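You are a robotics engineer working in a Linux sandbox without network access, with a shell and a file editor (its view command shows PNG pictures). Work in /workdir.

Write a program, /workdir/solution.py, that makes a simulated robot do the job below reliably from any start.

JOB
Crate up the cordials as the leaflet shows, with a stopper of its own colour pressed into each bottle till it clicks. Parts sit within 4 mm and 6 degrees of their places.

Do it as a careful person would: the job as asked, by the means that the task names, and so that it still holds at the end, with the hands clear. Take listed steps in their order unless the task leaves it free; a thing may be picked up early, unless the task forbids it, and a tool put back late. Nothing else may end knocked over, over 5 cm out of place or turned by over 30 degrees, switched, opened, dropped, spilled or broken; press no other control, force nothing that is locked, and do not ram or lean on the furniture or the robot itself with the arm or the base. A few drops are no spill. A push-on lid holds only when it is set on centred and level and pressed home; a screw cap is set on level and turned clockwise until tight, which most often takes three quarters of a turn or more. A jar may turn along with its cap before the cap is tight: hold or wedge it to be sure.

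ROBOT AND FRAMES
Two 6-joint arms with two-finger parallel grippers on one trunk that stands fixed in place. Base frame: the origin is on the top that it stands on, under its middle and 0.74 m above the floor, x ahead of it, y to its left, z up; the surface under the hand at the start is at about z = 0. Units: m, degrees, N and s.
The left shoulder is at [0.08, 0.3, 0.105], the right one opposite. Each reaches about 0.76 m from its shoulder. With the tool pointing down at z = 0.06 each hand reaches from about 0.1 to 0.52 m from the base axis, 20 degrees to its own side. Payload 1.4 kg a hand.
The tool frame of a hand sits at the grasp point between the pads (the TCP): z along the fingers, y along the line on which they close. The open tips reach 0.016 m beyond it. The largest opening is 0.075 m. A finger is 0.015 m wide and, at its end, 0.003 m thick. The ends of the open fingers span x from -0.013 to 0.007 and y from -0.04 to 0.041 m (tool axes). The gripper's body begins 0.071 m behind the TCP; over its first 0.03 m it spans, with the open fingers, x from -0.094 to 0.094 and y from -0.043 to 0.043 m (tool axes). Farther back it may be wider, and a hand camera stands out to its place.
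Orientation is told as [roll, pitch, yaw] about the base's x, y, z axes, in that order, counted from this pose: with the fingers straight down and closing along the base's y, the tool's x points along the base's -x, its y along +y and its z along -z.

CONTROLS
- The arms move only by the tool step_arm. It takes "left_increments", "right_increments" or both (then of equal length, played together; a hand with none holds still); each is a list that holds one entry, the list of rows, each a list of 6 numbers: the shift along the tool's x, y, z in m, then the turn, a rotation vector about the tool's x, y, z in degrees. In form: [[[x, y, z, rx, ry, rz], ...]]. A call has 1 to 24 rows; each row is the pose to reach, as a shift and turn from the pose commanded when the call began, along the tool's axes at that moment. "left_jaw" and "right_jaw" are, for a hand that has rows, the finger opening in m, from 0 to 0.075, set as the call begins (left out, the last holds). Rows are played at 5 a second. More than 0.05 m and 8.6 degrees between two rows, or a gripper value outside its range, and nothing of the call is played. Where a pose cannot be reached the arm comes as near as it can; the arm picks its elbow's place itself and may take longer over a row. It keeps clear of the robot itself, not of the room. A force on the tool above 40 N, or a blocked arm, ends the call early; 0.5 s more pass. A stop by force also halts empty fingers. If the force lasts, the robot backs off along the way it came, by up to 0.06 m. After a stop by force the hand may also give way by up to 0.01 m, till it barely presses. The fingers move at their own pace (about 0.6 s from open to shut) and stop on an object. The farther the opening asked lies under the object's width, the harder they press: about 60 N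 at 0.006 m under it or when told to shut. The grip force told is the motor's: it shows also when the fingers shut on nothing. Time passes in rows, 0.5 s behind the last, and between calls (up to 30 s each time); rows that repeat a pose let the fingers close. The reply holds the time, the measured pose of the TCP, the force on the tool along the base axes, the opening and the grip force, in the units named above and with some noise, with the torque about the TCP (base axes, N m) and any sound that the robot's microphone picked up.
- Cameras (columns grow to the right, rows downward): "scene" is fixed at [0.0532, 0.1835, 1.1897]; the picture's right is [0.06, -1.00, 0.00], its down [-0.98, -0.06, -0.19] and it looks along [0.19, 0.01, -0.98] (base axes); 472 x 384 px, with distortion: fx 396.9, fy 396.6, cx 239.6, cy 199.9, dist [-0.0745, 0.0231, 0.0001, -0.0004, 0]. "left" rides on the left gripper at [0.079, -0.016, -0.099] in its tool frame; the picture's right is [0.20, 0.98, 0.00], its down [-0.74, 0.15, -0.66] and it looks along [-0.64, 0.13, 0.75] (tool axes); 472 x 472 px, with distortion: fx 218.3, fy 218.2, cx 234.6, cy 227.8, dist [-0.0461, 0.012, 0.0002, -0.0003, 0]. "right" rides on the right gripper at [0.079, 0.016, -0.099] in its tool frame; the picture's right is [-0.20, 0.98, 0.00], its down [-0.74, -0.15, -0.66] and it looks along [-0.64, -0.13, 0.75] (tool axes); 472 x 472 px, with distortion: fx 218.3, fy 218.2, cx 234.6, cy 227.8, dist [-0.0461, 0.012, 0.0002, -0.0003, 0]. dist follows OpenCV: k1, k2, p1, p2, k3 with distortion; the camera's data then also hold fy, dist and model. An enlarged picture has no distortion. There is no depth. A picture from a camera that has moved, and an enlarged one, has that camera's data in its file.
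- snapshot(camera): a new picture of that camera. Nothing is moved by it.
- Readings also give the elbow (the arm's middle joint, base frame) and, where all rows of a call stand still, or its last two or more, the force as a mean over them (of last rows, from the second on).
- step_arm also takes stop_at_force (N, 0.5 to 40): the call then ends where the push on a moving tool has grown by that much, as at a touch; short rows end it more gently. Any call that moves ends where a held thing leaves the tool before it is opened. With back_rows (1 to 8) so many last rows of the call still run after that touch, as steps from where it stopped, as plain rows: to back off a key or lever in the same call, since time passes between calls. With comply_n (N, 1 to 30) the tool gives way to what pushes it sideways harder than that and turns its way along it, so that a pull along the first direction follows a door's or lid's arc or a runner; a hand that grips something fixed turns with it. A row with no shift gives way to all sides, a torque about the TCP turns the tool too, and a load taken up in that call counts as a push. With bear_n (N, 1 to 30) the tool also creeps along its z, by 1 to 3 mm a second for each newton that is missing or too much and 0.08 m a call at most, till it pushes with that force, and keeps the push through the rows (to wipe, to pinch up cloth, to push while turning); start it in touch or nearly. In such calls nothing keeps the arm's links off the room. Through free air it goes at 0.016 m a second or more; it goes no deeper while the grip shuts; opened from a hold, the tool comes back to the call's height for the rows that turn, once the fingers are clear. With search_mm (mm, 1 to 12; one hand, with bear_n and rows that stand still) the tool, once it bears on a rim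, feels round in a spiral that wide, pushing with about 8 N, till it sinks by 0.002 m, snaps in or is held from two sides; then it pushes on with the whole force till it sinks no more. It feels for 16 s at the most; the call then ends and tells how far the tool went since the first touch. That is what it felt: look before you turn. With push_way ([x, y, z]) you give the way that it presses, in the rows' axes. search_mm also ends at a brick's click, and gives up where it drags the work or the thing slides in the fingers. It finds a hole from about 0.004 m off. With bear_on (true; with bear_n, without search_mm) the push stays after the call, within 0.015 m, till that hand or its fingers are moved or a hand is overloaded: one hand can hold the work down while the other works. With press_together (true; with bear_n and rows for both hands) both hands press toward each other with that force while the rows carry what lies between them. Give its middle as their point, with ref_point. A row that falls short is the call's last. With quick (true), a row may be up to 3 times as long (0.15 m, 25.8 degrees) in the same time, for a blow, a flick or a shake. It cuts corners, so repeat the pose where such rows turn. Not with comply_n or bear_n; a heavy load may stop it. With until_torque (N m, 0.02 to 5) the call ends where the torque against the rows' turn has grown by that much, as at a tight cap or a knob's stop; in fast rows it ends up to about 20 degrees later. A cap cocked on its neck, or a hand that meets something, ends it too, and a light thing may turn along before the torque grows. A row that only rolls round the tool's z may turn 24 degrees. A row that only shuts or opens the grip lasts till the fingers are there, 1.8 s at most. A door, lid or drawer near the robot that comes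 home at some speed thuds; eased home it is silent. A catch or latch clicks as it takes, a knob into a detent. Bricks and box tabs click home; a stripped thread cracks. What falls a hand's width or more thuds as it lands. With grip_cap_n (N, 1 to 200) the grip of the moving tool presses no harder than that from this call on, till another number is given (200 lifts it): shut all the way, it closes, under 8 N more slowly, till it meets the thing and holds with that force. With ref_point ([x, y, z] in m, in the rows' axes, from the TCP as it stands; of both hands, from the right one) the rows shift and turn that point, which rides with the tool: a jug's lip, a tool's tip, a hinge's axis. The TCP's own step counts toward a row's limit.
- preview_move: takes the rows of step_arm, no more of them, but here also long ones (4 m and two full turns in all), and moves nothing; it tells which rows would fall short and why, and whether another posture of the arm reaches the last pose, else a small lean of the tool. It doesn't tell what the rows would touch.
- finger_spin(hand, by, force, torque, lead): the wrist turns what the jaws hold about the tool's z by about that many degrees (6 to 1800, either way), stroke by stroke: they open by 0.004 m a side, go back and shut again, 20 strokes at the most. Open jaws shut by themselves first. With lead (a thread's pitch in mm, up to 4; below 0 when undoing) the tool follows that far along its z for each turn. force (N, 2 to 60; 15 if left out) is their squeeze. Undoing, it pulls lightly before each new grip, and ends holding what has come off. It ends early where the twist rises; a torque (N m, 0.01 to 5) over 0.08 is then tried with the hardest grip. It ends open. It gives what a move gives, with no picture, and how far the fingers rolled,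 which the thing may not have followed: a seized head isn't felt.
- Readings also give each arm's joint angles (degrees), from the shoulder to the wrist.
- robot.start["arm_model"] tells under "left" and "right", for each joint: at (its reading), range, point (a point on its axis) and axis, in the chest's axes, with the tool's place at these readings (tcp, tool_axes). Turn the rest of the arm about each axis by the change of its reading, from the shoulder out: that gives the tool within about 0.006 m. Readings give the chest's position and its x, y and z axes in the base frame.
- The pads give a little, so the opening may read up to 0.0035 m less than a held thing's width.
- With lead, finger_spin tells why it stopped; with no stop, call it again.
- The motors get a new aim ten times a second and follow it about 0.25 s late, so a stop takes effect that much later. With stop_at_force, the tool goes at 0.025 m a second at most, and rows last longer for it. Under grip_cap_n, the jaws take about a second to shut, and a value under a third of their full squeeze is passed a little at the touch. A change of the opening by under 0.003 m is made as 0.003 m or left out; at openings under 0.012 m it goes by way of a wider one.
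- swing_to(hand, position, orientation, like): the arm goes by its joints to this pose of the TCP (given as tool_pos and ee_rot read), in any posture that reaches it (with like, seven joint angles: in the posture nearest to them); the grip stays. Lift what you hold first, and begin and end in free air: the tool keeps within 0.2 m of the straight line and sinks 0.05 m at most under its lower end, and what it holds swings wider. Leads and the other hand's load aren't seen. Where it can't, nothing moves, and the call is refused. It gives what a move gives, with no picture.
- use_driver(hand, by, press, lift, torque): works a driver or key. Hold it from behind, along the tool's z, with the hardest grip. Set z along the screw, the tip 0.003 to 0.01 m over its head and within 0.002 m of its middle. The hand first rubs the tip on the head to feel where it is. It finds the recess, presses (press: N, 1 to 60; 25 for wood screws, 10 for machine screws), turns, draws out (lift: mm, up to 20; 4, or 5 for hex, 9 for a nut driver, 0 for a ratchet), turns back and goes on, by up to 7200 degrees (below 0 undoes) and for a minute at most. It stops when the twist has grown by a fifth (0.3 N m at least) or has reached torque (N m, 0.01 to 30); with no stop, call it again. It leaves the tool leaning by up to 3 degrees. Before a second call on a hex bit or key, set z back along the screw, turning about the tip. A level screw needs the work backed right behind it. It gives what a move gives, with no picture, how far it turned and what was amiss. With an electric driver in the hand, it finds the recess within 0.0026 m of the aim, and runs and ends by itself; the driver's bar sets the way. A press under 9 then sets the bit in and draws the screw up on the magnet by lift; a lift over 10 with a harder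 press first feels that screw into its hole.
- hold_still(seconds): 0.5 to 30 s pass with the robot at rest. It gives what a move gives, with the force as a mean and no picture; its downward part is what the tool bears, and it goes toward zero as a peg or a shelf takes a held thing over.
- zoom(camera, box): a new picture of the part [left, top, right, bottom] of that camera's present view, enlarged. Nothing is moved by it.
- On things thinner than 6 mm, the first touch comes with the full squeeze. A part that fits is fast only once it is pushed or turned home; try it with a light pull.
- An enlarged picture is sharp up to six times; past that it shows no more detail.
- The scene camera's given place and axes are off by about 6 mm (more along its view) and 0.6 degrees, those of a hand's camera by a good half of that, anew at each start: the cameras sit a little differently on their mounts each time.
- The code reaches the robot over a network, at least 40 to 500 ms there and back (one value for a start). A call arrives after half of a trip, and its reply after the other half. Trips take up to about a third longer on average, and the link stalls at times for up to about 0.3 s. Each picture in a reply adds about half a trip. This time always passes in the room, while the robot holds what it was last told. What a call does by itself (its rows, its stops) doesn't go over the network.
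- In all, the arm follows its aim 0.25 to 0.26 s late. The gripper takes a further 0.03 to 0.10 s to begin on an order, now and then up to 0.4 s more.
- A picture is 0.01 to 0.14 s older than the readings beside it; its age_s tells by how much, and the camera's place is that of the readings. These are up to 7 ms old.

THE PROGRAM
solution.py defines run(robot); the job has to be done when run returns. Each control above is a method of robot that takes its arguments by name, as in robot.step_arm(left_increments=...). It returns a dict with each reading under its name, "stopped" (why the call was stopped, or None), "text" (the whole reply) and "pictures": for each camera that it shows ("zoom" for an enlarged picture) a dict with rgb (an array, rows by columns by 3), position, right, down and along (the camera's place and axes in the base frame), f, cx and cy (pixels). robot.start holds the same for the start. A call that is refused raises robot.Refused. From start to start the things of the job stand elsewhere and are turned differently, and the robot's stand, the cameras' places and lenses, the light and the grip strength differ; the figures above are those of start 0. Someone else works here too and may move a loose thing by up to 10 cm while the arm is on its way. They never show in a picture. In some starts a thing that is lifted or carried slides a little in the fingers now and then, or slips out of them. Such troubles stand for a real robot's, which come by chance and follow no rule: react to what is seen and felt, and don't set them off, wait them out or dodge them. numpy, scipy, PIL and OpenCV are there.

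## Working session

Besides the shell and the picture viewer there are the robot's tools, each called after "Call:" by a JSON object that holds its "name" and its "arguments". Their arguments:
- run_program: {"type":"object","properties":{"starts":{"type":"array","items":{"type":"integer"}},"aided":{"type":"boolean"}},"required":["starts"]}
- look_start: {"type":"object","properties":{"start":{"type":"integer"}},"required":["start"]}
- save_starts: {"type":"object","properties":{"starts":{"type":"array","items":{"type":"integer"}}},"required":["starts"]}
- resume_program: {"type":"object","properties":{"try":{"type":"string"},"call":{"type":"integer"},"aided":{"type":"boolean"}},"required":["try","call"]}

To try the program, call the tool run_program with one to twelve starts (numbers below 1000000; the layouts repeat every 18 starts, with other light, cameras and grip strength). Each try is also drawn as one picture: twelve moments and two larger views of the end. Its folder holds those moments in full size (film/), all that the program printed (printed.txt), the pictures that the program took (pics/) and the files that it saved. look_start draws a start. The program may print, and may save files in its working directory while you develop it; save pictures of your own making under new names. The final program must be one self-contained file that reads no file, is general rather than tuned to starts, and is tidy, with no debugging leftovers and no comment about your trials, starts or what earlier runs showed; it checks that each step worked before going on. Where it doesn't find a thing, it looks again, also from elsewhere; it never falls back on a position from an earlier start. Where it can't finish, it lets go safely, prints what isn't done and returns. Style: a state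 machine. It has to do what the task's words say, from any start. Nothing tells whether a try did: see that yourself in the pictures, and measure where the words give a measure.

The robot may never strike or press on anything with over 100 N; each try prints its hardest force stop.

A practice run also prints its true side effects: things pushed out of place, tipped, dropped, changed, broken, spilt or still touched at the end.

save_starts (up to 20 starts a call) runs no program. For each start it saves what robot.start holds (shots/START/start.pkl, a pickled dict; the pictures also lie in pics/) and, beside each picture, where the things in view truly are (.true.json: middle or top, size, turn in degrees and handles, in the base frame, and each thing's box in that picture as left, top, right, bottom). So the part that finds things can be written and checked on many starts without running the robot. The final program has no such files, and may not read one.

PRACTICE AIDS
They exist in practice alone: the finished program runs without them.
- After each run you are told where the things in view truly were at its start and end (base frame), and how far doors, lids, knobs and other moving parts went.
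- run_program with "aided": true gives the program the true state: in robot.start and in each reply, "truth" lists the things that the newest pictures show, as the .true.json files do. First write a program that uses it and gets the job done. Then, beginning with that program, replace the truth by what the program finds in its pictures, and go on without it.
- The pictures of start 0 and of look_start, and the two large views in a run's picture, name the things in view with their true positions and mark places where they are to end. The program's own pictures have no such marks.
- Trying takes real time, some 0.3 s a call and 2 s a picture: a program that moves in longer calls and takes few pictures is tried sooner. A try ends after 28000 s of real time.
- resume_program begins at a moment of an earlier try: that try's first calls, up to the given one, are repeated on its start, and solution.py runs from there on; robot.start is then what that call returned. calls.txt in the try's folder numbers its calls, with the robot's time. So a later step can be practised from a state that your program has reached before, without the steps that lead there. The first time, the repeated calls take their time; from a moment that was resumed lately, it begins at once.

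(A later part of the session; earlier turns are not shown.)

```bash
cd /workdir; cat src/rig.py src/belief.py
```

```text
from space import *

# ---------------------------------------------------------------- driving the arms


class Trouble(Exception):
    """A step did not work as meant."""


class Drive(Arm):
    """Moves an arm. A joint trails its aim by its friction, so the aim runs that far ahead of where it should be."""
    FRICTION = np.radians([0.14, 0.18, 0.26, 0.15, 0.24, 0.22])
    FRICTION_PER_TORQUE = np.radians([0, 0.05, 0.05, 0.24, 0.24, 0.24])
    STIFFNESS = np.array([80, 80, 80, 10, 10, 10.0])

    def __init__(self, rig, hand):
        super().__init__(rig.belief, hand, rig.robot.start)
        self.rig, self.aim, self.way, self.bias = rig, self.reading.copy(), np.zeros(6), np.zeros(6)
        self.held_width = 0.0

    def read(self, reply):
        T = pose(reply[self.hand + "_tool_pos"], from_rpy(reply[self.hand + "_ee_rot"]))
        q = inverse(self.nominal_foot, T)
        if np.isnan(q).any():
            q = np.radians((np.delete(reply[self.hand + "_joint angles"], 2) - READING_ZERO) * READING_SIGN[self.hand])
        self.take_reading(q)
        self.jaw = reply[self.hand + "_grip_width"]

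    @property
    def lost_load(self):
        return self.load is not None and self.jaw < 0.45 * self.held_width

    def sag(self, q):
        """How far the aim must lie off a reading to bear the load and to push."""
        return -self.load_torques(link_frames(self.nominal_foot, q + self.zero.value)) / self.STIFFNESS

    def aim_for(self, q):
        friction = self.FRICTION + self.FRICTION_PER_TORQUE * np.abs(self.torques(q))
        return np.clip(q + self.sag(q) + self.bias + self.way * friction, LOWEST, HIGHEST)

    def send(self, aims, jaw=None):
        """Plays one row for each aim."""
        while len(aims):
            poses = inv(forward(self.nominal_foot, self.aim)) @ forward(self.nominal_foot, np.array(aims[:24]))
            rows = [untwist(T) for T in poses]
            count = next((k for k, row in enumerate(rows) if norm(row[3:]) > 2.4), len(rows))
            rows = [[float(v) for v in np.r_[row[:3], row[3:] / DEG]] for row in rows[:count]]
            grip = {} if jaw is None else {self.hand + "_jaw": float(jaw)}
            for aim in aims[:count]:
                rest = aims[count - 1] - aim
                self.trail = np.where(np.abs(rest) > 1.5 * DEG, np.sign(rest), self.trail)
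            reply = self.rig.call("step_arm", **{self.hand + "_increments": [rows]}, **grip)
            self.aim, aims, jaw = aims[count - 1], aims[count:], None
            if self.only_sags(str(reply["stopped"]), count):
                reply = self.swing(self.aim)
            if reply["stopped"] or "out of reach" in reply["text"]:
                for arm in self.rig.arms.values():
                    if arm is self or f"{arm.hand} hand" in str(reply["stopped"]):
                        arm.regain()
                raise Trouble(f"the {self.hand} arm was stopped")
            if self.lost_load:
                raise Trouble(f"the {self.load.name} has slipped out")

    def only_sags(self, stop, last_row):
        """Whether a stop is for the sag under a bottle's weight, which can pass for a block at the end of a call."""
        laden = self.load is not None and self.load.kind == "bottle" and not self.lost_load
        return laden and f"row {last_row} ({self.hand} hand): the arm was blocked" in stop

    def swing(self, aim):
        """Makes the aim known again after a stop, which has left it about where the arm is."""
        self.aim = self.reading
        T, like = forward(self.nominal_foot, aim), aim / DEG * READING_SIGN[self.hand] + READING_ZERO
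        reply = self.rig.call("swing_to", hand=self.hand, position=[float(v) for v in T[:3, 3]],
                              orientation=to_rpy(T[:3, :3]), like=[float(v) for v in np.insert(like, 2, 0)])
        self.aim = aim
        return reply

    def regain(self):
        """After a stop, sends the arm to where it is."""
        self.way, self.bias, self.push = np.zeros(6), np.zeros(6), 0.0
        self.swing(np.clip(self.reading + self.sag(self.reading) * (not self.lost_load), LOWEST, HIGHEST))

    def follow(self, path, stride=0.035, jaw=None, learn=0.5, push=None):
        """Goes along a path of true postures, gently at both ends, while the downward push changes to a new value."""
        push = self.push if push is None else push
        lengths = np.r_[0, np.cumsum(np.maximum(travel(np.diff(path, axis=0)), 1e-9))]
        count = int(np.ceil(max(lengths[-1] / stride + 0.5, abs(push - self.push) / 3)))
        shares = np.convolve(np.ones(count), [0.25, 0.5, 0.25]) if count > 1 else np.array([0.7, 0.3])
        marks = np.unique(np.r_[np.cumsum(shares) / shares.sum() * lengths[-1], lengths[1:-1]])
        postures = np.array([np.interp(marks, lengths, joint) for joint in np.transpose(path)]).T
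        aims, last = [], self.reading
        for joints, self.push in zip(postures, np.interp(marks, lengths[[0, -1]], [self.push, push])):
            q = self.unbent(joints)
            moves = np.abs(q - last) > 0.04 * DEG
            self.way, last = np.where(moves, np.sign(q - last), self.way), np.where(moves, q, last)
            aims.append(self.aim_for(q))
        aims, self.push = self.within_row_limits(aims), push
        self.send(aims + aims[-1:], jaw)
        self.bias = self.bias + learn * np.clip(q - self.reading, -0.7 * DEG, 0.7 * DEG)

    def pulse(self, T, peak):
        """Pushes down ever harder at a pose and eases off again, all in one call."""
        joints, ramp, aims = self.posture_for(T), np.linspace(self.push, peak, 12), []
        if np.isnan(joints).any():
            joints = self.joints
        for self.push in np.r_[ramp[1:], peak, ramp[::-1]]:
            aims.append(self.aim_for(self.unbent(joints)))
        self.send(self.within_row_limits(aims))

    def within_row_limits(self, aims):
        rows, last = [], self.aim
        for aim in aims:
            step = untwist(inv(forward(self.nominal_foot, last)) @ forward(self.nominal_foot, aim))
            rows += list(np.linspace(last, aim, int(max(norm(step[:3]) / 0.045, norm(step[3:]) / (7.5 * DEG))) + 2)[1:])
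            last = aim
        return rows

    def posture_for(self, T):
        return inverse(self.foot.value, T @ inv(self.wobble.value))

    def glide(self, T, stride=0.012, **options):
        """Takes the tool along a straight line to a pose."""
        start = self.pose
        step = untwist(inv(start) @ T)
        shares = np.linspace(0, 1, int(norm(step[:3]) / 0.02) + 2)
        path = self.posture_for(start @ np.array([twist(step * share) for share in shares]))
        if np.isnan(path).any():
            raise Trouble(f"the {self.hand} arm is too short")
        self.follow(path, stride, **options)

    def miss(self, T, points):
        """How far points that ride on the tool are from where they would be with the tool at T."""
        return apply(self.pose, points) - apply(T, points)

    def distance_to(self, T):
        return norm((self.pose - T)[:3, 3])

    def settle(self, T, points=np.zeros((1, 3)), tolerance=0.0008):
        """Corrects the aim till these points on the tool are about where they should be. Height counts for less."""
        for leeway in (1, 1, 1, 1.3, 1.7, 2.2, 3):
            if norm(self.miss(T, points) * [1, 1, 0.4]).max() < tolerance * leeway:
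                break
            self.glide(T)

    def grip(self, jaw):
        self.send([self.aim] * 5, jaw)

    def let_go(self, jaw):
        """Opens the fingers, once what they hold bears its own weight."""
        if self.load and not self.lost_load:
            self.glide(self.pose, learn=0, push=9.81 * self.load.shape.mass)
        self.load, self.push = None, 0.0
        self.grip(jaw)

    def on_tool(self, jaw=0.0):
        """Balls of the hand, as open as it is or is to be, and of what it holds."""
        balls = hand_balls(self.hand, max(jaw, self.jaw))
        return np.r_[balls, moved_balls(self.load.place.value, self.load.shape.balls)] if self.load else balls


class Rig:
    """The robot: both arms, the cameras, and the things that they have found."""
    ROOM_BEHIND = {"leaflet": 0.135, "block": 0.5}  # the least distance from a thing's middle to the wall

    def __init__(self, robot):
        self.robot, self.belief, self.rng = robot, Belief(), np.random.default_rng(0)
        self.arms = {hand: Drive(self, hand) for hand in HANDS}
        self.lenses = {name: View(robot.start["pictures"][name], None) for name in CAMERAS}
        self.scene = Estimate(self.belief, camera_pose(robot.start["pictures"]["scene"]),
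                              np.array([0.006, 0.006, 0.01, 0.011, 0.011, 0.011]))
        for name, lens in self.lenses.items():
            lens.rgb, lens.camera = None, self.arms[name].camera if name in HANDS else self.scene.mounted
        self.things, self.heard, self.woods = [], "", {}

    def call(self, name, **arguments):
        """Calls a control of the robot, and takes in its readings and what it has heard."""
        try:
            reply = getattr(self.robot, name)(**arguments)
        except self.robot.Refused as refusal:
            raise Trouble(f"{name} was refused: {refusal}") from refusal
        if "left_tool_pos" in reply:
            for arm in self.arms.values():
                arm.read(reply)
        self.heard += str(reply.get("heard") or "")
        return reply

    def stand_balls(self):
        return np.concatenate([POLE_BALLS] + [moved_balls(arm.foot.value, FOOT_BALLS) for arm in self.arms.values()])

    def balls(self):
        """The whole robot as it may hide things, with room for the corners of the links."""
        arms = np.array([arm.balls() for arm in self.arms.values()])
        arms[:, FIXED_COUNT + 1:LINK_COUNT, 3] += 0.015
        return np.r_[arms.reshape(-1, 4), self.stand_balls()]

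    def fixed_balls(self, arm):
        """The parts of the robot that are in an arm's way wherever the other arm is."""
        return np.r_[self.stand_balls(), self.other(arm).balls()[:len(LINK_BALLS[0])]]

    def other(self, arm):
        return self.arms[OTHER[arm.hand]]

    def known(self):
        return [thing for thing in self.things if thing.known]

    def walls(self):
        """Upright planes (normal, distance) that fence off the wall behind the table, wherever that may be.

        The block lies along the table, and the leaflet stands about square to it.
        """
        things = [thing for thing in self.known() if thing.bearer is None]
        yaws = {thing.kind: yaw_of(thing.pose) for thing in things}
        if "block" in yaws:
            yaws = np.array([yaws["block"] % np.pi - np.pi / 2])
        else:
            yaws = yaws["leaflet"] + np.radians([-8, 8]) if "leaflet" in yaws else np.radians(range(-45, 46, 15))
        normals = circle(1, 0, yaws)
        distances = [normals @ thing.middle + self.ROOM_BEHIND.get(thing.kind, 0.1) for thing in things]
        return np.c_[normals, np.max(distances + [np.full(len(yaws), 0.6)], 0)]

    def picture(self, name, middle=None, half=None):
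        """A view from a camera: whole, or enlarged about a pixel."""
        lens = self.lenses[name]
        if middle is None:
            picture = self.call("snapshot", camera=name)["pictures"][name]
        else:
            half = np.clip(half, lens.size[0] / 12, lens.size[0] / 2) * lens.size / lens.size[0]
            middle = np.clip(middle, half, lens.size - half)
            frame = [int(round(v)) for v in np.r_[middle - half, middle + half]]
            picture = self.call("zoom", camera=name, box=frame)["pictures"]["zoom"]
        if name in HANDS:
            arm = self.arms[name]
            q = inverse(arm.nominal_foot, camera_pose(picture) @ inv(arm.nominal_mount))
            arm.take_reading(np.where(np.isnan(q), arm.reading, q))
        return View(picture, lens.camera)

    def picture_of(self, name, points):
        """A view from a camera, enlarged to just hold these points."""
        lens = self.lenses[name]
        uv = np.clip(lens.pixels(points), 0, lens.size)
        least = lens.size[0] / 2 * lens.focal[0] / norm(points.mean(0) - lens.camera()[0][:3, 3]) / 4000
        half = max(((uv.max(0) - uv.min(0)) * lens.size[0] / lens.size).max() / 2 + 4, least)
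        if half > lens.size[0] * 0.42:
            return self.picture(name)
        return self.picture(name, (uv.max(0) + uv.min(0)) / 2, half)

    def fit(self, view, wanted=None, search=True):
        """Fits the belief to a view. Returns the outline of each thing that it shows."""
        wanted = wanted or [thing for thing in self.known() if thing.kind not in ("leaflet", "rack")]
        outlines = fit_view(self.belief, view, wanted, self.known(), self.balls, self.rng, search)
        return {outline.thing: outline for outline in outlines}
from shapes import *

# ---------------------------------------------------------------- what is believed
# One Kalman filter holds the errors of the arms and cameras and the poses of all things.


class Belief:
    """The joint covariance of all estimates."""
    SIZE = 210

    def __init__(self):
        self.covariance, self.estimates = np.zeros((self.SIZE, self.SIZE)), []

    def values(self):
        return [e.value for e in self.estimates]

    def shift(self, values, change):
        """Sets every estimate to its entry in values plus its part of the change."""
        for e, value in zip(self.estimates, values):
            e.value = value + change[e.rows] if value.ndim == 1 else value @ twist(change[e.rows])

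    def observe(self, A, residual, sigma):
        """Takes in that these combinations of the errors amount to the residual, give or take sigma."""
        AP = A @ self.covariance
        gain = np.linalg.solve(AP @ A.T + sigma ** 2 * np.eye(len(A)), AP).T
        self.covariance = self.covariance - gain @ AP
        self.shift(self.values(), gain @ residual)

    def save(self):
        return self.values(), self.covariance.copy()

    def restore(self, saved):
        self.covariance = saved[1].copy()
        self.shift(saved[0], np.zeros(self.SIZE))


class Estimate:
    """Six numbers of the filter: a vector, or a pose whose error is counted in its own frame."""

    def __init__(self, belief, value, sigmas):
        self.belief, self.rows = belief, slice(6 * len(belief.estimates), 6 * len(belief.estimates) + 6)
        belief.estimates.append(self)
        self.reset(value, sigmas)

    def fade(self, kept):
        self.belief.covariance[self.rows] *= kept
        self.belief.covariance[:, self.rows] *= kept

    def loosen(self, sigmas, frame=np.eye(4)):
        A = adjoint(frame) * sigmas
        self.belief.covariance[self.rows, self.rows] += A @ A.T

    def tie(self, jacobian):
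        """Adds to this error a part that follows from the filter's other errors."""
        A = np.eye(Belief.SIZE)
        A[self.rows] += jacobian
        self.belief.covariance = A @ self.belief.covariance @ A.T

    def reset(self, value, sigmas, frame=np.eye(4)):
        self.value = np.array(value, float)
        self.fade(0)
        self.loosen(sigmas, frame)

    def mounted(self, T=np.eye(4), jacobian=None):
        """This pose on top of another, and how it moves (in the base frame) with the filter's errors."""
        T = T @ self.value
        jacobian = np.zeros((6, Belief.SIZE)) if jacobian is None else jacobian.copy()
        jacobian[:, self.rows] += adjoint(T)
        return T, jacobian


class Thing:
    """A thing of the job. Its pose is counted from what bears it: the table (None), another thing or an arm."""

    def __init__(self, belief, kind, shape, flavour=None):
        self.kind, self.shape, self.flavour = kind, shape, flavour
        self.name = f"{flavour} {kind}" if flavour else kind
        self.place, self.bearer = Estimate(belief, np.eye(4), 0), None
        self.found, self.seated, self.failed_ways = False, False, []

    @property
    def known(self):
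        return self.found and (self.bearer is None or self.bearer.known)

    @property
    def held(self):
        return isinstance(self.bearer, Arm)

    @property
    def root(self):
        return self.bearer.root if isinstance(self.bearer, Thing) else self

    def rides_on(self, other):
        return self is other or isinstance(self.bearer, Thing) and self.bearer.rides_on(other)

    def frame(self):
        return self.place.mounted(*self.bearer.frame()) if self.bearer else self.place.mounted()

    @property
    def pose(self):
        return self.bearer.pose @ self.place.value if self.bearer else self.place.value

    @property
    def middle(self):
        return apply(self.pose, UP * self.shape.height / 2)

    def gap(self, balls):
        return (self.shape.distance(apply(inv(self.pose), balls[:, :3])) - balls[:, 3]).min()

    def put(self, T, sigmas, bearer=None, about=None):
        """Takes a new pose; the sigmas are counted in the frame `about`, else level, where the thing rests."""
        about = pose(apply(T, UP * self.shape.height / 2 * (T[2, 2] < 0.9))) if about is None else about
        self.place.reset(inv(bearer.pose) @ T if bearer else T, sigmas, inv(T) @ about)
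        self.bearer, self.found = bearer, True

    def seat(self, height):
        """From now on the thing is taken to stand upright at this height on what bears it."""
        x, y, _ = apply(self.place.value, UP * self.shape.height / 2)
        self.put(self.bearer.pose @ flat_pose(x, y, yaw_of(self.place.value), height), 0, self.bearer)
        self.seated = True
        self.loosen(0.7)

    def loosen(self, scale):
        """Allows for a shift that was not seen: a slide in the fingers, play in its place, a push over the table."""
        frame = self.pose
        if self.held:
            frame, sigmas = self.bearer.pose, spread([0.004, 0.0003, 0.004], np.radians([0.7, 6, 0.7]))
        elif self.seated:
            sigmas = spread([0.0015, 0.0015, 0], np.radians([0, 0, 1]))
        elif self.bearer:
            sigmas = spread([0.0015, 0.0015, 0.003], np.radians([2, 2, 1]))
        elif frame[2, 2] > 0.9:
            sigmas = spread([0.008, 0.008, 0], np.radians([0, 0, 4]))
        else:
            frame, sigmas = pose(self.middle), spread([0.008, 0.008, 0.0005], np.radians([3, 3, 15]))
        self.place.loosen(sigmas * scale, inv(self.pose) @ frame)


class Arm:
    """Where an arm truly is, given what its motors read.

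    The errors are the place of its foot, the zeros of its joints, their flex under load and their play, a small
    wobble that changes with the posture, and the mount of its camera. Straight ahead of the foot they about cancel
    for the place of the fingertips.
    """
    FLEX = np.radians([0, 0.03, 0.19, 0.25, 0.9, 0])
    PLAY = np.radians([0.13, 0.02, 0.01, 0.02, 0.05, 0.08])
    WOBBLE = spread(0.0004, 0.08 * DEG)
    TRUE_PLACES = ((0.25, 0, 0.05), (0.4, 0, 0.05), (0.3, 0, 0.25))
    known = True

    def __init__(self, belief, hand, start):
        self.hand, self.nominal_foot = hand, flat_pose(0.06, 0.3 * SIDE[hand])
        tool = pose(start[hand + "_tool_pos"], from_rpy(start[hand + "_ee_rot"]))
        self.nominal_mount = inv(tool) @ camera_pose(start["pictures"][hand])
        self.foot = Estimate(belief, self.nominal_foot, np.array([0.025, 0.004, 0.003, 0.005, 0.018, 0.002]))
        self.zero = Estimate(belief, np.zeros(6), np.radians([1.5, 1, 1.2, 3.5, 2.5, 2.5]))
        self.flex = Estimate(belief, self.FLEX, self.FLEX * 0.5)
        self.play = Estimate(belief, self.PLAY, self.PLAY * 0.4)
        self.wobble = Estimate(belief, np.eye(4), self.WOBBLE)
        self.mount = Estimate(belief, self.nominal_mount, spread(0.0035, 0.35 * DEG))
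        self.jaw, self.load, self.push, self.trail = start[hand + "_grip_width"], None, 0.0, np.zeros(6)
        for place in self.TRUE_PLACES:
            read = self.nominal_foot @ tool_pose(place, 0, 0)
            self.reading = inverse(self.nominal_foot, read)
            T, jacobian = self.frame()
            belief.observe(adjoint(pose(-T[:3, 3]))[:3] @ jacobian, (read - T)[:3, 3], 0.003)
        self.reading = inverse(self.nominal_foot, tool)

    def take_reading(self, q):
        change = q - self.reading
        self.trail = np.clip(self.trail + change / self.PLAY, -1, 1)
        kept = np.exp(-np.abs(change).max() / 0.3)
        self.wobble.value = twist(untwist(self.wobble.value) * kept)
        self.wobble.fade(kept)
        self.wobble.loosen(self.WOBBLE * np.sqrt(1 - kept ** 2))
        self.reading = q

    def load_torques(self, frames):
        """Torques from the weight of what is held, and from pushing it straight down on to something."""
        if self.load is None:
            return np.zeros(6)
        middle = apply(frames[6] @ self.load.place.value, UP * self.load.shape.height * self.load.shape.balance)
        pads = apply(frames[6], (PAD_MIDDLE, 0, 0.009 * (self.load.kind == "stopper")))
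        weight = joint_torques(frames, middle, -9.81 * self.load.shape.mass * UP)
        return weight + joint_torques(frames, pads, self.push * UP)

    def torques(self, q):
        frames = link_frames(self.nominal_foot, q + self.zero.value)
        return weight_torques(frames) + self.load_torques(frames)

    def bent(self, q):
        """The true joint angles at a reading."""
        return q + self.zero.value + self.flex.value * self.torques(q) - self.play.value * self.trail

    def unbent(self, joints):
        """The reading at which the true joint angles are these."""
        q = joints - self.zero.value
        return q + joints - self.bent(q)

    @property
    def joints(self):
        return self.bent(self.reading)

    @property
    def pose(self):
        return forward(self.foot.value, self.joints) @ self.wobble.value

    def frame(self):
        foot, jacobian = self.foot.mounted()
        frames = link_frames(foot, self.joints)
        twists = joint_twists(frames)
        jacobian[:, self.zero.rows] = twists
        jacobian[:, self.flex.rows] = twists * self.torques(self.reading)
        jacobian[:, self.play.rows] = -twists * self.trail
        return self.wobble.mounted(frames[6], jacobian)

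    def balls(self):
        frames = link_frames(self.foot.value, self.joints)
        frames[6] = frames[6] @ self.wobble.value
        return arm_balls(frames, hand_balls(self.hand, self.jaw))

    def camera(self):
        return self.mount.mounted(*self.frame())


def camera_pose(picture):
    return pose(picture["position"], orthonormal(np.array([picture[k] for k in ("right", "down", "along")]).T))
```

```bash
cd /workdir; ./py tmp/t99.py "(39,)"; ./py tmp/t97.py "(39,)" 3.0; cat tmp/t97.py; cat tmp/t99.py
```

```text
66 before [1.65 2.48 3.15 3.44 3.93] end [1.65 2.71 3.13 3.54 3.93] change [0.   1.   1.16 1.41 1.41 1.41]
n>3.5 1 1 n>4 0 0 runs 11
039_start239 (0, -1) [ 3.93 -0.07] [ 3.93 -0.07]
039_start231 (1, 1) [ 1.47 -1.64] [ 1.94 -2.7 ]
039_start239 (1, -1) [2.45 1.93] [2.45 1.93]
039_start235 (-1, -1) [2.52 0.67] [ 3.01 -0.66]
039_start237 (0, -1) [-2.99  0.38] [-2.99  0.38]
039_start239 (-1, -1) [ 1.53 -0.66] [ 2.42 -1.76]
039_start236 (-1, -1) [ 1.54 -0.89] [ 2.53 -1.04]
039_start236 (-1, 1) [ 1.72 -1.19] [ 1.57 -2.18]
039_start230 (1, 1) [ 2.09 -2.35] [ 2.05 -1.35]
039_start237 (1, 1) [-1.94 -1.49] [-1.94 -1.49]
changes
039_start236 (1, 1) [-0.4   1.72] [0.44 0.57]
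039_start239 (-1, -1) [ 1.53 -0.66] [ 2.42 -1.76]
039_start242 (1, 1) [0.1  0.11] [-1.05  0.94]
039_start235 (0, -1) [1.22 1.35] [1.7  0.02]
039_start235 (-1, -1) [2.52 0.67] [ 3.01 -0.66]
039_start231 (-1, -1) [-0.75 -0.48] [-1.27  0.57]
short yaw [6 8 7 1] shift [1.48 0.99]
039_start231 (1, 1) 367 rhubarb bottle VERIFY [ 1.5 -1.6] t0 end [ 1.9 -2.7]
039_start235 (-1, -1) 476 rhubarb bottle VERIFY [2.5 0.7] t0 | 750 rhubarb stopper VERIFY [ 3.  -0.7] t0 end [ 3.  -0.7]
039_start237 (0, -1) 457 apple bottle VERIFY [-3.   0.4] t0 end [-3.   0.4]
039_start239 (0, -1) 487 apple bottle VERIFY [ 3.9 -0.1] t0 end [ 3.9 -0.1]
039_start239 (1, -1) 542 plum bottle VERIFY [2.5 1.9] t0 end [2.5 1.9]
(-1, -1) 11 first mean [ 0.  -0.2] sd [1.2 1. ] last mean [ 0.2 -0.4] sd [1.6 1. ] min [-2.  -1.8] max [3. 2.]
(-1, 1) 11 first mean [ 0.8 -0.3] sd [1.1 1. ] last mean [ 0.8 -0.4] sd [1.1 0.9] min [-1.3 -2.2] max [1.9 0.7]
(0, -1) 11 first mean [0.4 0.4] sd [1.9 1. ] last mean [0.4 0.1] sd [1.9 1.2] min [-3.  -2.1] max [3.9 2.2]
(0, 1) 11 first mean [-0.1 -0.1] sd [0.9 1.1] last mean [-0.1 -0.1] sd [1.  1.1] min [-1.7 -2.1] max [1.4 1.9]
(1, -1) 11 first mean [0.5 0.3] sd [1.3 1.3] last mean [0.3 0.1] sd [1.3 1.2] min [-1.7 -1.5] max [2.5 1.9]
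(1, 1) 11 first mean [ 0.  -0.2] sd [1.2 1.3] last mean [ 0.2 -0.4] sd [1.3 1.2] min [-1.9 -2.7] max [2.1 1.6]
import sys,re; sys.path.insert(0,'/workdir/tmp')
from ck import *
np.set_printoptions(precision=1,suppress=True,linewidth=190)
stats=[]
for d in sorted(glob.glob('runs/0*_start*')):
    if int(d[5:8]) not in eval(sys.argv[1]): continue
    try: log=pickle.load(open(d+'/rec.pkl','rb'))
    except Exception: continue
    if 'is packed' not in open(d+'/printed.txt').read(): continue
    L=[l.split() for l in open(d+'/log.txt')]
    st=[(int(w[0]),w[2],' '.join(w[3:5])) for w in L if w and w[0].isdigit() and w[2] in 'APPROACH ALIGN LOWER PRESS RELEASE VERIFY REACH INSPECT'.split()]
    ser={}
    for n,e in enumerate(log):
        r=e[2]
        if not(isinstance(r,dict) and r.get('pictures') and 'truth' in r): continue
        tr=r['truth']['things'] if isinstance(r['truth'],dict) else r['truth']
        c=[x for x in tr if 'crate' in x['name']]
        if not c: continue
        c=c[0]; M=inv(flat_pose(*c['centre'][:2],c['yaw']*DEG))
        for x in tr:
            p=apply(M,np.array(x['centre']))
            if 'bottle' in x['name'] and abs(p[0])<.08 and abs(p[1])<.05 and p[2]<.094:
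                k=(int(np.round(p[0]/.059)),int(np.sign(p[1]))); ser.setdefault(k,[]).append((n,(p[:2]-[k[0]*.059,k[1]*.0295])*1e3,x['tilt']))
    for k,s in ser.items():
        stats.append((k,s[0][1],s[-1][1]))
        if norm(s[-1][1])>float(sys.argv[2]):
            out=[]; last=None
            for n,e,t in s:
                if last is None or norm(e-last)>1.2:
                    ap=[x for x in st if x[0]<=n and x[1]=='APPROACH'][-1][2]; out.append('%d %s %s %s t%d'%(n,ap,[x for x in st if x[0]<=n][-1][1],e,t)); last=e
            print(d[5:],k,' | '.join(out),'end',s[-1][1])
for k in sorted({s[0] for s in stats}):
    A=np.array([s[1] for s in stats if s[0]==k]); B=np.array([s[2] for s in stats if s[0]==k]); print(k,len(A),'first mean',A.mean(0),'sd',A.std(0),'last mean',B.mean(0),'sd',B.std(0),'min',B.min(0),'max',B.max(0))
import sys,re; sys.path.insert(0,'/workdir/tmp')
from ck import *
np.set_printoptions(precision=2,suppress=True,linewidth=190)
S=[];DV=[]
for d in sorted(glob.glob('runs/0*_start*')):
    if int(d[5:8]) not in eval(sys.argv[1]): continue
    try: log=pickle.load(open(d+'/rec.pkl','rb')); txt=open(d+'/log.txt').read()
    except Exception: continue
    if 'is packed' not in open(d+'/printed.txt').read() or 'PREPARE' not in txt: continue
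    L=[l.split() for l in txt.splitlines()]
    n0=min(int(w[0]) for w in L if w and w[0].isdigit() and w[2]=='PRESS')
    ser={}
    for n,e in enumerate(log):
        r=e[2]
        if not(isinstance(r,dict) and r.get('pictures') and 'truth' in r): continue
        tr=r['truth']['things'] if isinstance(r['truth'],dict) else r['truth']
        c=[x for x in tr if 'crate' in x['name']]
        if not c: continue
        c=c[0]; M=inv(flat_pose(*c['centre'][:2],c['yaw']*DEG)); dv=[]
        for x in tr:
            p=apply(M,np.array(x['centre']))
            if 'bottle' in x['name'] and abs(p[0])<.08 and abs(p[1])<.05 and p[2]<.094:
                k=(int(np.round(p[0]/.059)),int(np.sign(p[1]))); ser.setdefault(k,[]).append((n,(p[:2]-[k[0]*.059,k[1]*.0295])*1e3))
            if x['name']=='short divider': dv.append(((p[:2]-[np.sign(p[0])*.0295,0])*1e3,(x['yaw']-c['yaw'])%180-90))
    DV+=dv
    for k,s in ser.items():
        b=[e for n,e in s if n<n0]
        if b: S.append((d[5:],k,b[-1],s[-1][1]))
B=np.array([s[2] for s in S]); E=np.array([s[3] for s in S])
print(len(S),'before',np.percentile(norm(B),[50,90,97,99,100]),'end',np.percentile(norm(E),[50,90,97,99,100]),'change',np.percentile(norm(E-B),[50,75,90,97,99,100]))
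print('n>3.5',(norm(B)>3.5).sum(),(norm(E)>3.5).sum(),'n>4',(norm(B)>4).sum(),(norm(E)>4).sum(),'runs',len({s[0] for s in S}))
for s in sorted(S,key=lambda s:-norm(s[3]))[:10]: print(*s)
print('changes'); 
for s in sorted(S,key=lambda s:-norm(s[3]-s[2]))[:6]: print(*s)
print('short yaw',np.bincount(np.abs([x[1] for x in DV]).round().astype(int)),'shift',np.abs([x[0] for x in DV]).max(0))
```

```bash
cd /workdir; ./lg 039_start239 440 495 | cut -c1-220; cat tmp/trace.py
```

```text
 440 glide l miss [ 0. -0.4 -0.1] h -0.1 push 5.0 F [-4. 2. 1.] jaw 26.4 tilt 0.1
 440 RELEASE
 441 glide l miss [-0.1 -0.1 -0.2] h -0.2 push 3.7 F [-1. 1. 1.] jaw 26.4 tilt 0.0
 443 glide l miss [-0.5 0.1 -2.5] push 0.0 F [ 0. 0. -2.] jaw 56.5 tilt 0.3
 443 VERIFY
 444 fit left bottle n86 s0.68 err[-0.3 1.4 -0.1] tilt 0.0/0
 444 CHOOSE
 444 APPROACH apple bottle [ 435.1 -119.5 82.4] left lean 44 [ 0. 0. 153.] price 1.1 to [416.3 158.7 7.9]
 445 go right [ 86. -22. 6. -26. -49. -24.] miss [ 0.6 -0.5 -1.2]
 447 go left [-48. 41. -55. -33. -2. -1.] miss [1.1 0.8 0. ]
 448 fit scene 0.61 0.46 0.33 0.59 0.38 0.47 0.33 0.42 0.56 0.60 0.36 0.29
 449 fit left 0.57 0.45 0.71
 450 go left [-48. 39. -44. -39. -2. -1.] miss [-0.4 -0.4 -1.8]
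 450 REACH
 452 fit left bottle n122 s0.59 err[ 2. 1.4 -0.6] tilt 0.1/0
 452 fit scene bottle n37 s0.68 err[ 1.9 1.1 -0.6] tilt 0.1/0
 453 glide l miss [-1.1 -0.2 -0.1] push 0.0 F [ 4. -4. 2.] jaw 56.5 tilt 0.5
 454 fit left bottle n123 s0.64 err[ 2.1 1.6 -0.6] tilt 0.1/0
 455 glide l miss [-0.6 0.3 -1.3] push 0.0 F [ 2. -3. -0.] jaw 56.5 tilt 0.3
 455 GRASP
 456 LIFT
 457 glide l miss [ 1.6 -0.5 1.8] h 20.8 push 0.0 F [-5. 5. -8.] jaw 26.0 tilt 0.4
 458 fit left bottle n115 s0.67 err[2.4 1.1 0.5] tilt 0.5/0 miss [ 20.8 -277.7 21.1]
 459 fit scene 0.65 0.46 0.41 0.67 0.39 0.48 0.52 0.41 0.54 0.58 0.35 0.25
 459 CARRY
 462 go left [-18. -1. -8. -33. -11. -11.] miss [-1.1 -2.2 0.8]
 462 ALIGN
 463 fit scene 0.50 0.44 0.41 0.56 0.37 0.48 0.41 0.46 0.61 0.64 0.51 0.44
 466 fit left bottle n113 s0.68 err[0.8 1.8 0.3] tilt 0.1/1 | crate n28 s0.67 err[-1.1 1.6 -0.1] tilt 0.0/0 miss [ -2.1 -1.1 104.8]
 466 fit right bottle n55 s0.56 err[0.8 2.1 0.5] tilt 0.2/1 | crate n108 s0.51 err[-1. 1.9 -0. ] tilt 0.0/0 miss [ -2. -1.3 105. ]
 466 fit scene bottle n40 s0.51 err[0.7 1.5 0.4] tilt 0.2/1 | crate n91 s0.29 err[-1. 1.4 -0. ] tilt 0.0/0 miss [ -2. -1.4 105. ]
 467 glide l miss [ 0.3 -1. -0.1] h 91.9 push 0.0 F [ 4. -0. -0.] jaw 26.0 tilt 0.2
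 468 glide l miss [-0.4 -0.2 1.2] h 93.2 push 0.0 F [-3. 1. -7.] jaw 26.0 tilt 0.1
 471 fit left bottle n114 s0.73 err[ 0.8 1.1 -0.2] tilt 0.3/1 | crate n32 s0.71 err[-1.5 1.5 -0. ] tilt 0.0/0 miss [-0.9 0.5 93.4]
 471 fit right bottle n52 s0.64 err[0.8 1.3 0. ] tilt 0.1/1 | crate n109 s0.48 err[-1.2 1.5 -0. ] tilt 0.0/0 miss [-0.7 0.4 93.6]
 471 fit scene bottle n40 s0.51 err[0.9 0.9 0. ] tilt 0.1/1 | crate n94 s0.40 err[-1.1 1.3 -0. ] tilt 0.0/0 miss [-0.8 0.2 93.6]
 472 glide l miss [ 0.7 -0.2 -0.1] h 91.9 push 0.0 F [ 0. -0. -1.] jaw 26.0 tilt 0.2
 472 LOWER
 473 glide l miss [-0. 0.4 0.3] h 87.2 push 0.0 F [ 2. -1. 1.] jaw 26.0 tilt 0.1
 474 glide l miss [0.1 0.4 0.3] h 82.1 push 0.0 F [ 3. -1. -0.] jaw 26.0 tilt 0.1
 475 glide l miss [ 0.5 -0.1 0. ] h 76.9 push 0.0 F [ 4. -2. -2.] jaw 26.0 tilt 0.0
 476 glide l miss [ 0.2 -0.4 0.5] h 69.5 push 0.0 F [ 4. -1. 0.] jaw 26.0 tilt 0.1
 477 glide l miss [ 0.1 -0.3 0.4] h 64.4 push 0.0 F [ 2. -0. -1.] jaw 26.0 tilt 0.2
 478 glide l miss [-0.5 -0.2 0.3] h 59.3 push 0.0 F [ 4. 1. -2.] jaw 26.0 tilt 0.2
 479 glide l miss [-0. -0.4 -0. ] h 35.0 push 0.0 F [ 2. -2. -1.] jaw 26.0 tilt 0.2
 480 glide l miss [-0.5 -0.3 0.2] h 11.2 push 0.0 F [ 3. -2. -2.] jaw 26.0 tilt 0.2
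 480 STAND
 481 glide l miss [-0.1 -0.2 0.7] h 7.7 push 0.0 F [ 3. -2. -1.] jaw 26.0 tilt 0.2
 482 glide l miss [-0.3 0.1 -0.1] h -0.1 push 0.0 F [ 2. -2. -1.] jaw 26.0 tilt 0.2
 483 glide l miss [-1. -0.4 -0. ] h -0.0 push 5.0 F [-1. -1. 2.] jaw 26.0 tilt 0.1
 483 RELEASE
 484 glide l miss [-0. -0.1 -0.3] h -0.3 push 3.7 F [-1. 1. 1.] jaw 26.0 tilt 0.1
 486 glide l miss [-0.2 0. -0.7] push 0.0 F [-3. 2. -4.] jaw 55.9 tilt 0.2
 486 VERIFY
 488 fit left bottle n101 s0.59 err[ 1. 1.7 -0.6] tilt 0.3/0
 488 fit right bottle n30 s0.50 err[ 1.8 1.5 -0.5] tilt 0.2/0
 488 CHOOSE
 488 APPROACH plum bottle [ 476.9 -308.5 82.4] right lean 52 [ 0. 0. 153.] price 3.8 to [356.7 152. 8. ]
 490 go left [ -0. -40. 10. -25. -8. -59.] miss [-0.4 -0.9 -0.2]
 492 go right [ -1. -7. 11. -55. 1. 1.] miss [-1.6 2. -4.6]
 493 fit scene 0.42 0.44 0.36 0.55 0.36 0.41 0.46 0.39 0.57 0.52 0.61 0.64 0.50 0.49
 494 fit right 0.43
 495 go right [ -1. -8. 21. -64. 1. 1.] miss [0.9 0.2 3.1]
 495 REACH


# ---- dev trace
import functools as _ft, pickle as _pk, os as _os
np.set_printoptions(precision=1, suppress=True, linewidth=220)
_log = open('log.txt', 'w'); _S = {'t': 0, 'truth': [], 'job': None, 'n': 0, 'pic': 0, 'seen': {}, 'stop': None}; _marks = []; _verd = []
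def note(*a): print('%4d %4.0fs' % (_S['n'], _S['t']), *a, file=_log, flush=True)
_FL = dict(purple='plum', yellow='apple', pink='rhubarb', plum='plum', apple='apple', rhubarb='rhubarb')
def _tname(x):
    n = x['name'].split(); return n[-1] if n[-1] in ('crate', 'rack', 'block', 'leaflet') else x['name'] if n[-1] == 'divider' else _FL.get(n[0], '') + ' ' + n[-1]
def _near(t):
    xs = [x for x in _S['truth'] if _tname(x) == t.name]
    return min(xs, key=lambda x: norm(x['centre'] - t.middle)) if xs and t.known else None
def _err(t):
    x = _near(t); return '' if x is None else 'err%s tilt %.1f/%.0f' % ((t.middle - x['centre']) * 1e3, tilt_of(t.pose) / DEG, x.get('tilt', -1))
def _wrap(cls, name, after):
    f = getattr(cls, name)
    @_ft.wraps(f)
    def g(self, *a, **k):
        r = f(self, *a, **k); after(self, r, *a, **k); return r
    setattr(cls, name, g)
def _cam(rig, view): return next(n for n, l in rig.lenses.items() if l.camera == view.camera)
def _call(rig, r, name, **k):
    _S['n'] += 1; _S['t'] = r.get('time_s', _S['t']); _S['pic'] += len(r.get('pictures', {})); _S['force'] = {h: r.get(h + '_ft_force') for h in HANDS}
    if r.get('pictures') and 'truth' in r:
        _S['truth'] = r['truth']['things'] if isinstance(r['truth'], dict) else r['truth']
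        for x in _S['truth']:
            old = _S['seen'].setdefault(x['name'], []); c = np.array(x['centre']); held = any(a.load and a.load.name == _tname(x) for a in rig.arms.values()) or _S['job'].leg and _S['job'].leg.thing.name == _tname(x) and _S['state'] in ('verify', 'release')
            if all(norm(c - o) > 0.007 for o in old):
                if _S['t'] > 100 and not held: note('TRUTH NEW', x['name'], c * 1e3, x.get('yaw'), x.get('tilt'))
                old.append(c)
    if r.get('stopped'): note('STOPPED', r['stopped'][:150])
    for l in r['text'].splitlines():
        if any(w in l for w in ('sound', 'click', 'thud', 'heard', 'reach')): note('TEXT', l[:150])
_wrap(Rig, 'call', _call)
def _fit(rig, r, view, wanted=None, search=True):
    j = _S['job']; cam = _cam(rig, view)
    if wanted: return
    _marks.append((_S['n'], cam, {t.name + str(k): (o.uv, o.trust) for k, (t, o) in enumerate(r.items()) if hasattr(o, 'trust')}))
    if j.leg and view.focal[0] not in (rig.lenses[cam].focal[0],):
        ts = [j.leg.thing] + ([j.leg.target.bearer] if j.leg.target.bearer and j.leg.arm.load else [])
        s = ' | '.join('%s n%d s%.2f %s' % (t.kind, len(r[t].edge), r[t].support, _err(t)) for t in ts if t in r)
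        if j.leg.arm.load: s += ' miss %s' % (j.leg.arm.miss(j.setting_pose(), j.key_points()).mean(0) * 1e3)
        note('  fit', cam, s)
    else: note('  fit', cam, ' '.join('%.2f' % o.support for o in r.values()))
_wrap(Rig, 'fit', _fit)
def _verdict(l, r, thing, outlines, paints):
    o = outlines.get(thing); x = _near(thing); a = paints.agreement(thing, l.rig.known(), l.rig.balls()) if thing.flavour else (0, 0)
    _verd.append(dict(n=_S['n'], state=_S['state'], cam=_cam(l.rig, paints.view), f=paints.view.focal[0], name=thing.name, v=r, seen=a[0], match=a[1], ne=len(o.edge) if o else 0, sup=o.support if o else 0, err=None if x is None else thing.middle - x['centre'], tilt=(tilt_of(thing.pose) / DEG, x and x.get('tilt')), bearer=type(thing.bearer).__name__, pos=thing.middle))
    if r < 0: note('  NEG', thing.name, _cam(l.rig, paints.view), 'seen %.2f match %.2f' % a, 'n%d s%.2f' % (_verd[-1]['ne'], _verd[-1]['sup']), _err(thing))
_wrap(Lookout, 'verdict', _verdict)
_wrap(Lookout, 'better_pose', lambda l, r, t, *a: r is not None and note('  BETTER', t.name, untwist(inv(t.pose) @ r) * np.repeat([1e3, 1 / DEG], 3), _err(t)))
_wrap(Survey, 'accept', lambda s, r, t, T, view: note('  FOUND', t.name, _cam(s.rig, view), t.middle * 1e3, _err(t)))
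_wrap(Survey, 'lose', lambda s, r, t: note('  LOST', t.name, t.middle * 1e3))
def _glide(arm, r, T, *a, **k):
    j = _S['job']; P = j.key_points() if arm.load else np.zeros((1, 3))
    note('    glide', arm.hand[0], 'miss', arm.miss(T, P).mean(0) * 1e3, 'h %.1f' % (j.height() * 1e3) if arm.load else '', 'push %.1f' % arm.push, 'F', np.round(_S['force'][arm.hand]), 'jaw %.1f' % (arm.jaw * 1e3), 'tilt %.1f' % (norm(rotvec((inv(T) @ arm.pose)[:3, :3])) / DEG))
_wrap(Drive, 'glide', _glide)
_wrap(Pilot, 'go', lambda p, r, arm, q, *a, **k: note('   go', arm.hand, (q / DEG).round(), 'miss', arm.miss(forward(arm.foot.value, q), np.zeros((1, 3)))[0] * 1e3))
def _state(name):
    f = getattr(Job, name)
    @_ft.wraps(f)
    def g(self, *a):
        _S['job'] = self; l = self.leg; _S['state'] = name
        note(name.upper(), *([l.thing.name, l.thing.middle * 1e3, l.arm.hand, 'lean %.0f' % (np.arctan2(l.hold.tool[0, 2], -l.hold.tool[2, 2]) / DEG), l.hold.point * 1e3, 'price %.1f' % l.price, 'to', l.target.pose[:3, 3] * 1e3] if name == 'approach' else []))
        if name == 'choose' and not self.legs:
            for t in self.rig.things: note('  THING', t.name, t.middle * 1e3 if t.known else 'MISSING', _err(t), 'unproven' * (t in self.survey.unproven))
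            for a_ in self.rig.arms.values(): note('   zero', a_.zero.value / DEG, 'mount', untwist(inv(a_.nominal_mount) @ a_.mount.value) * np.repeat([1e3, 1 / DEG], 3), 'sd', np.sqrt(np.diag(self.rig.belief.covariance)[a_.mount.rows][:3]) * 1e3)
        if name in ('choose', 'recover', 'search'):
            robot, self.rig.robot = self.rig.robot, None; _os.makedirs('ck', exist_ok=True)
            try: _pk.dump((name, _dump(self)), open('ck/%04d.pkl' % _S['n'], 'wb'))
            except Exception as e: note('ck failed', repr(e))
            self.rig.robot = robot
        if _S['stop'] and _S['stop'](self, name): return None
        try: return f(self, *a)
        except Trouble as e: note('TROUBLE', e); raise
    setattr(Job, name, g)
class _P(_pk.Pickler):
    def persistent_id(s, o): return o.__name__ if isinstance(o, type) and globals().get(o.__name__) is o and o.__module__ == Job.__module__ else None
class _U(_pk.Unpickler):
    def persistent_load(s, n): return globals()[n]
def _dump(job):
    import io, zlib; b = io.BytesIO(); rgb = {n: l.rgb for n, l in job.rig.lenses.items()}
    for l in job.rig.lenses.values(): l.rgb = None
    try: _P(b, 4).dump(job)
    finally:
        for n, l in job.rig.lenses.items(): l.rgb = rgb[n]
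    return zlib.compress(b.getvalue(), 1)
def _load(fn):
    import io, zlib; name, b = _pk.load(open(fn, 'rb')); return name, _U(io.BytesIO(zlib.decompress(b))).load()
for _n in 'prepare search choose approach reach grasp draw lift carry align lower stand press release verify recover trace inspect give_up report'.split():
    if hasattr(Job, _n): _state(_n)
_run0 = run
def run(robot):
    try: _run0(robot)
    finally:
        _pk.dump(_marks, open('marks.pkl', 'wb')); _pk.dump(_verd, open('verd.pkl', 'wb')); print('pictures', _S['pic'], 'time', _S['t'], 'rss', __import__('resource').getrusage(0).ru_maxrss // 1024)
```

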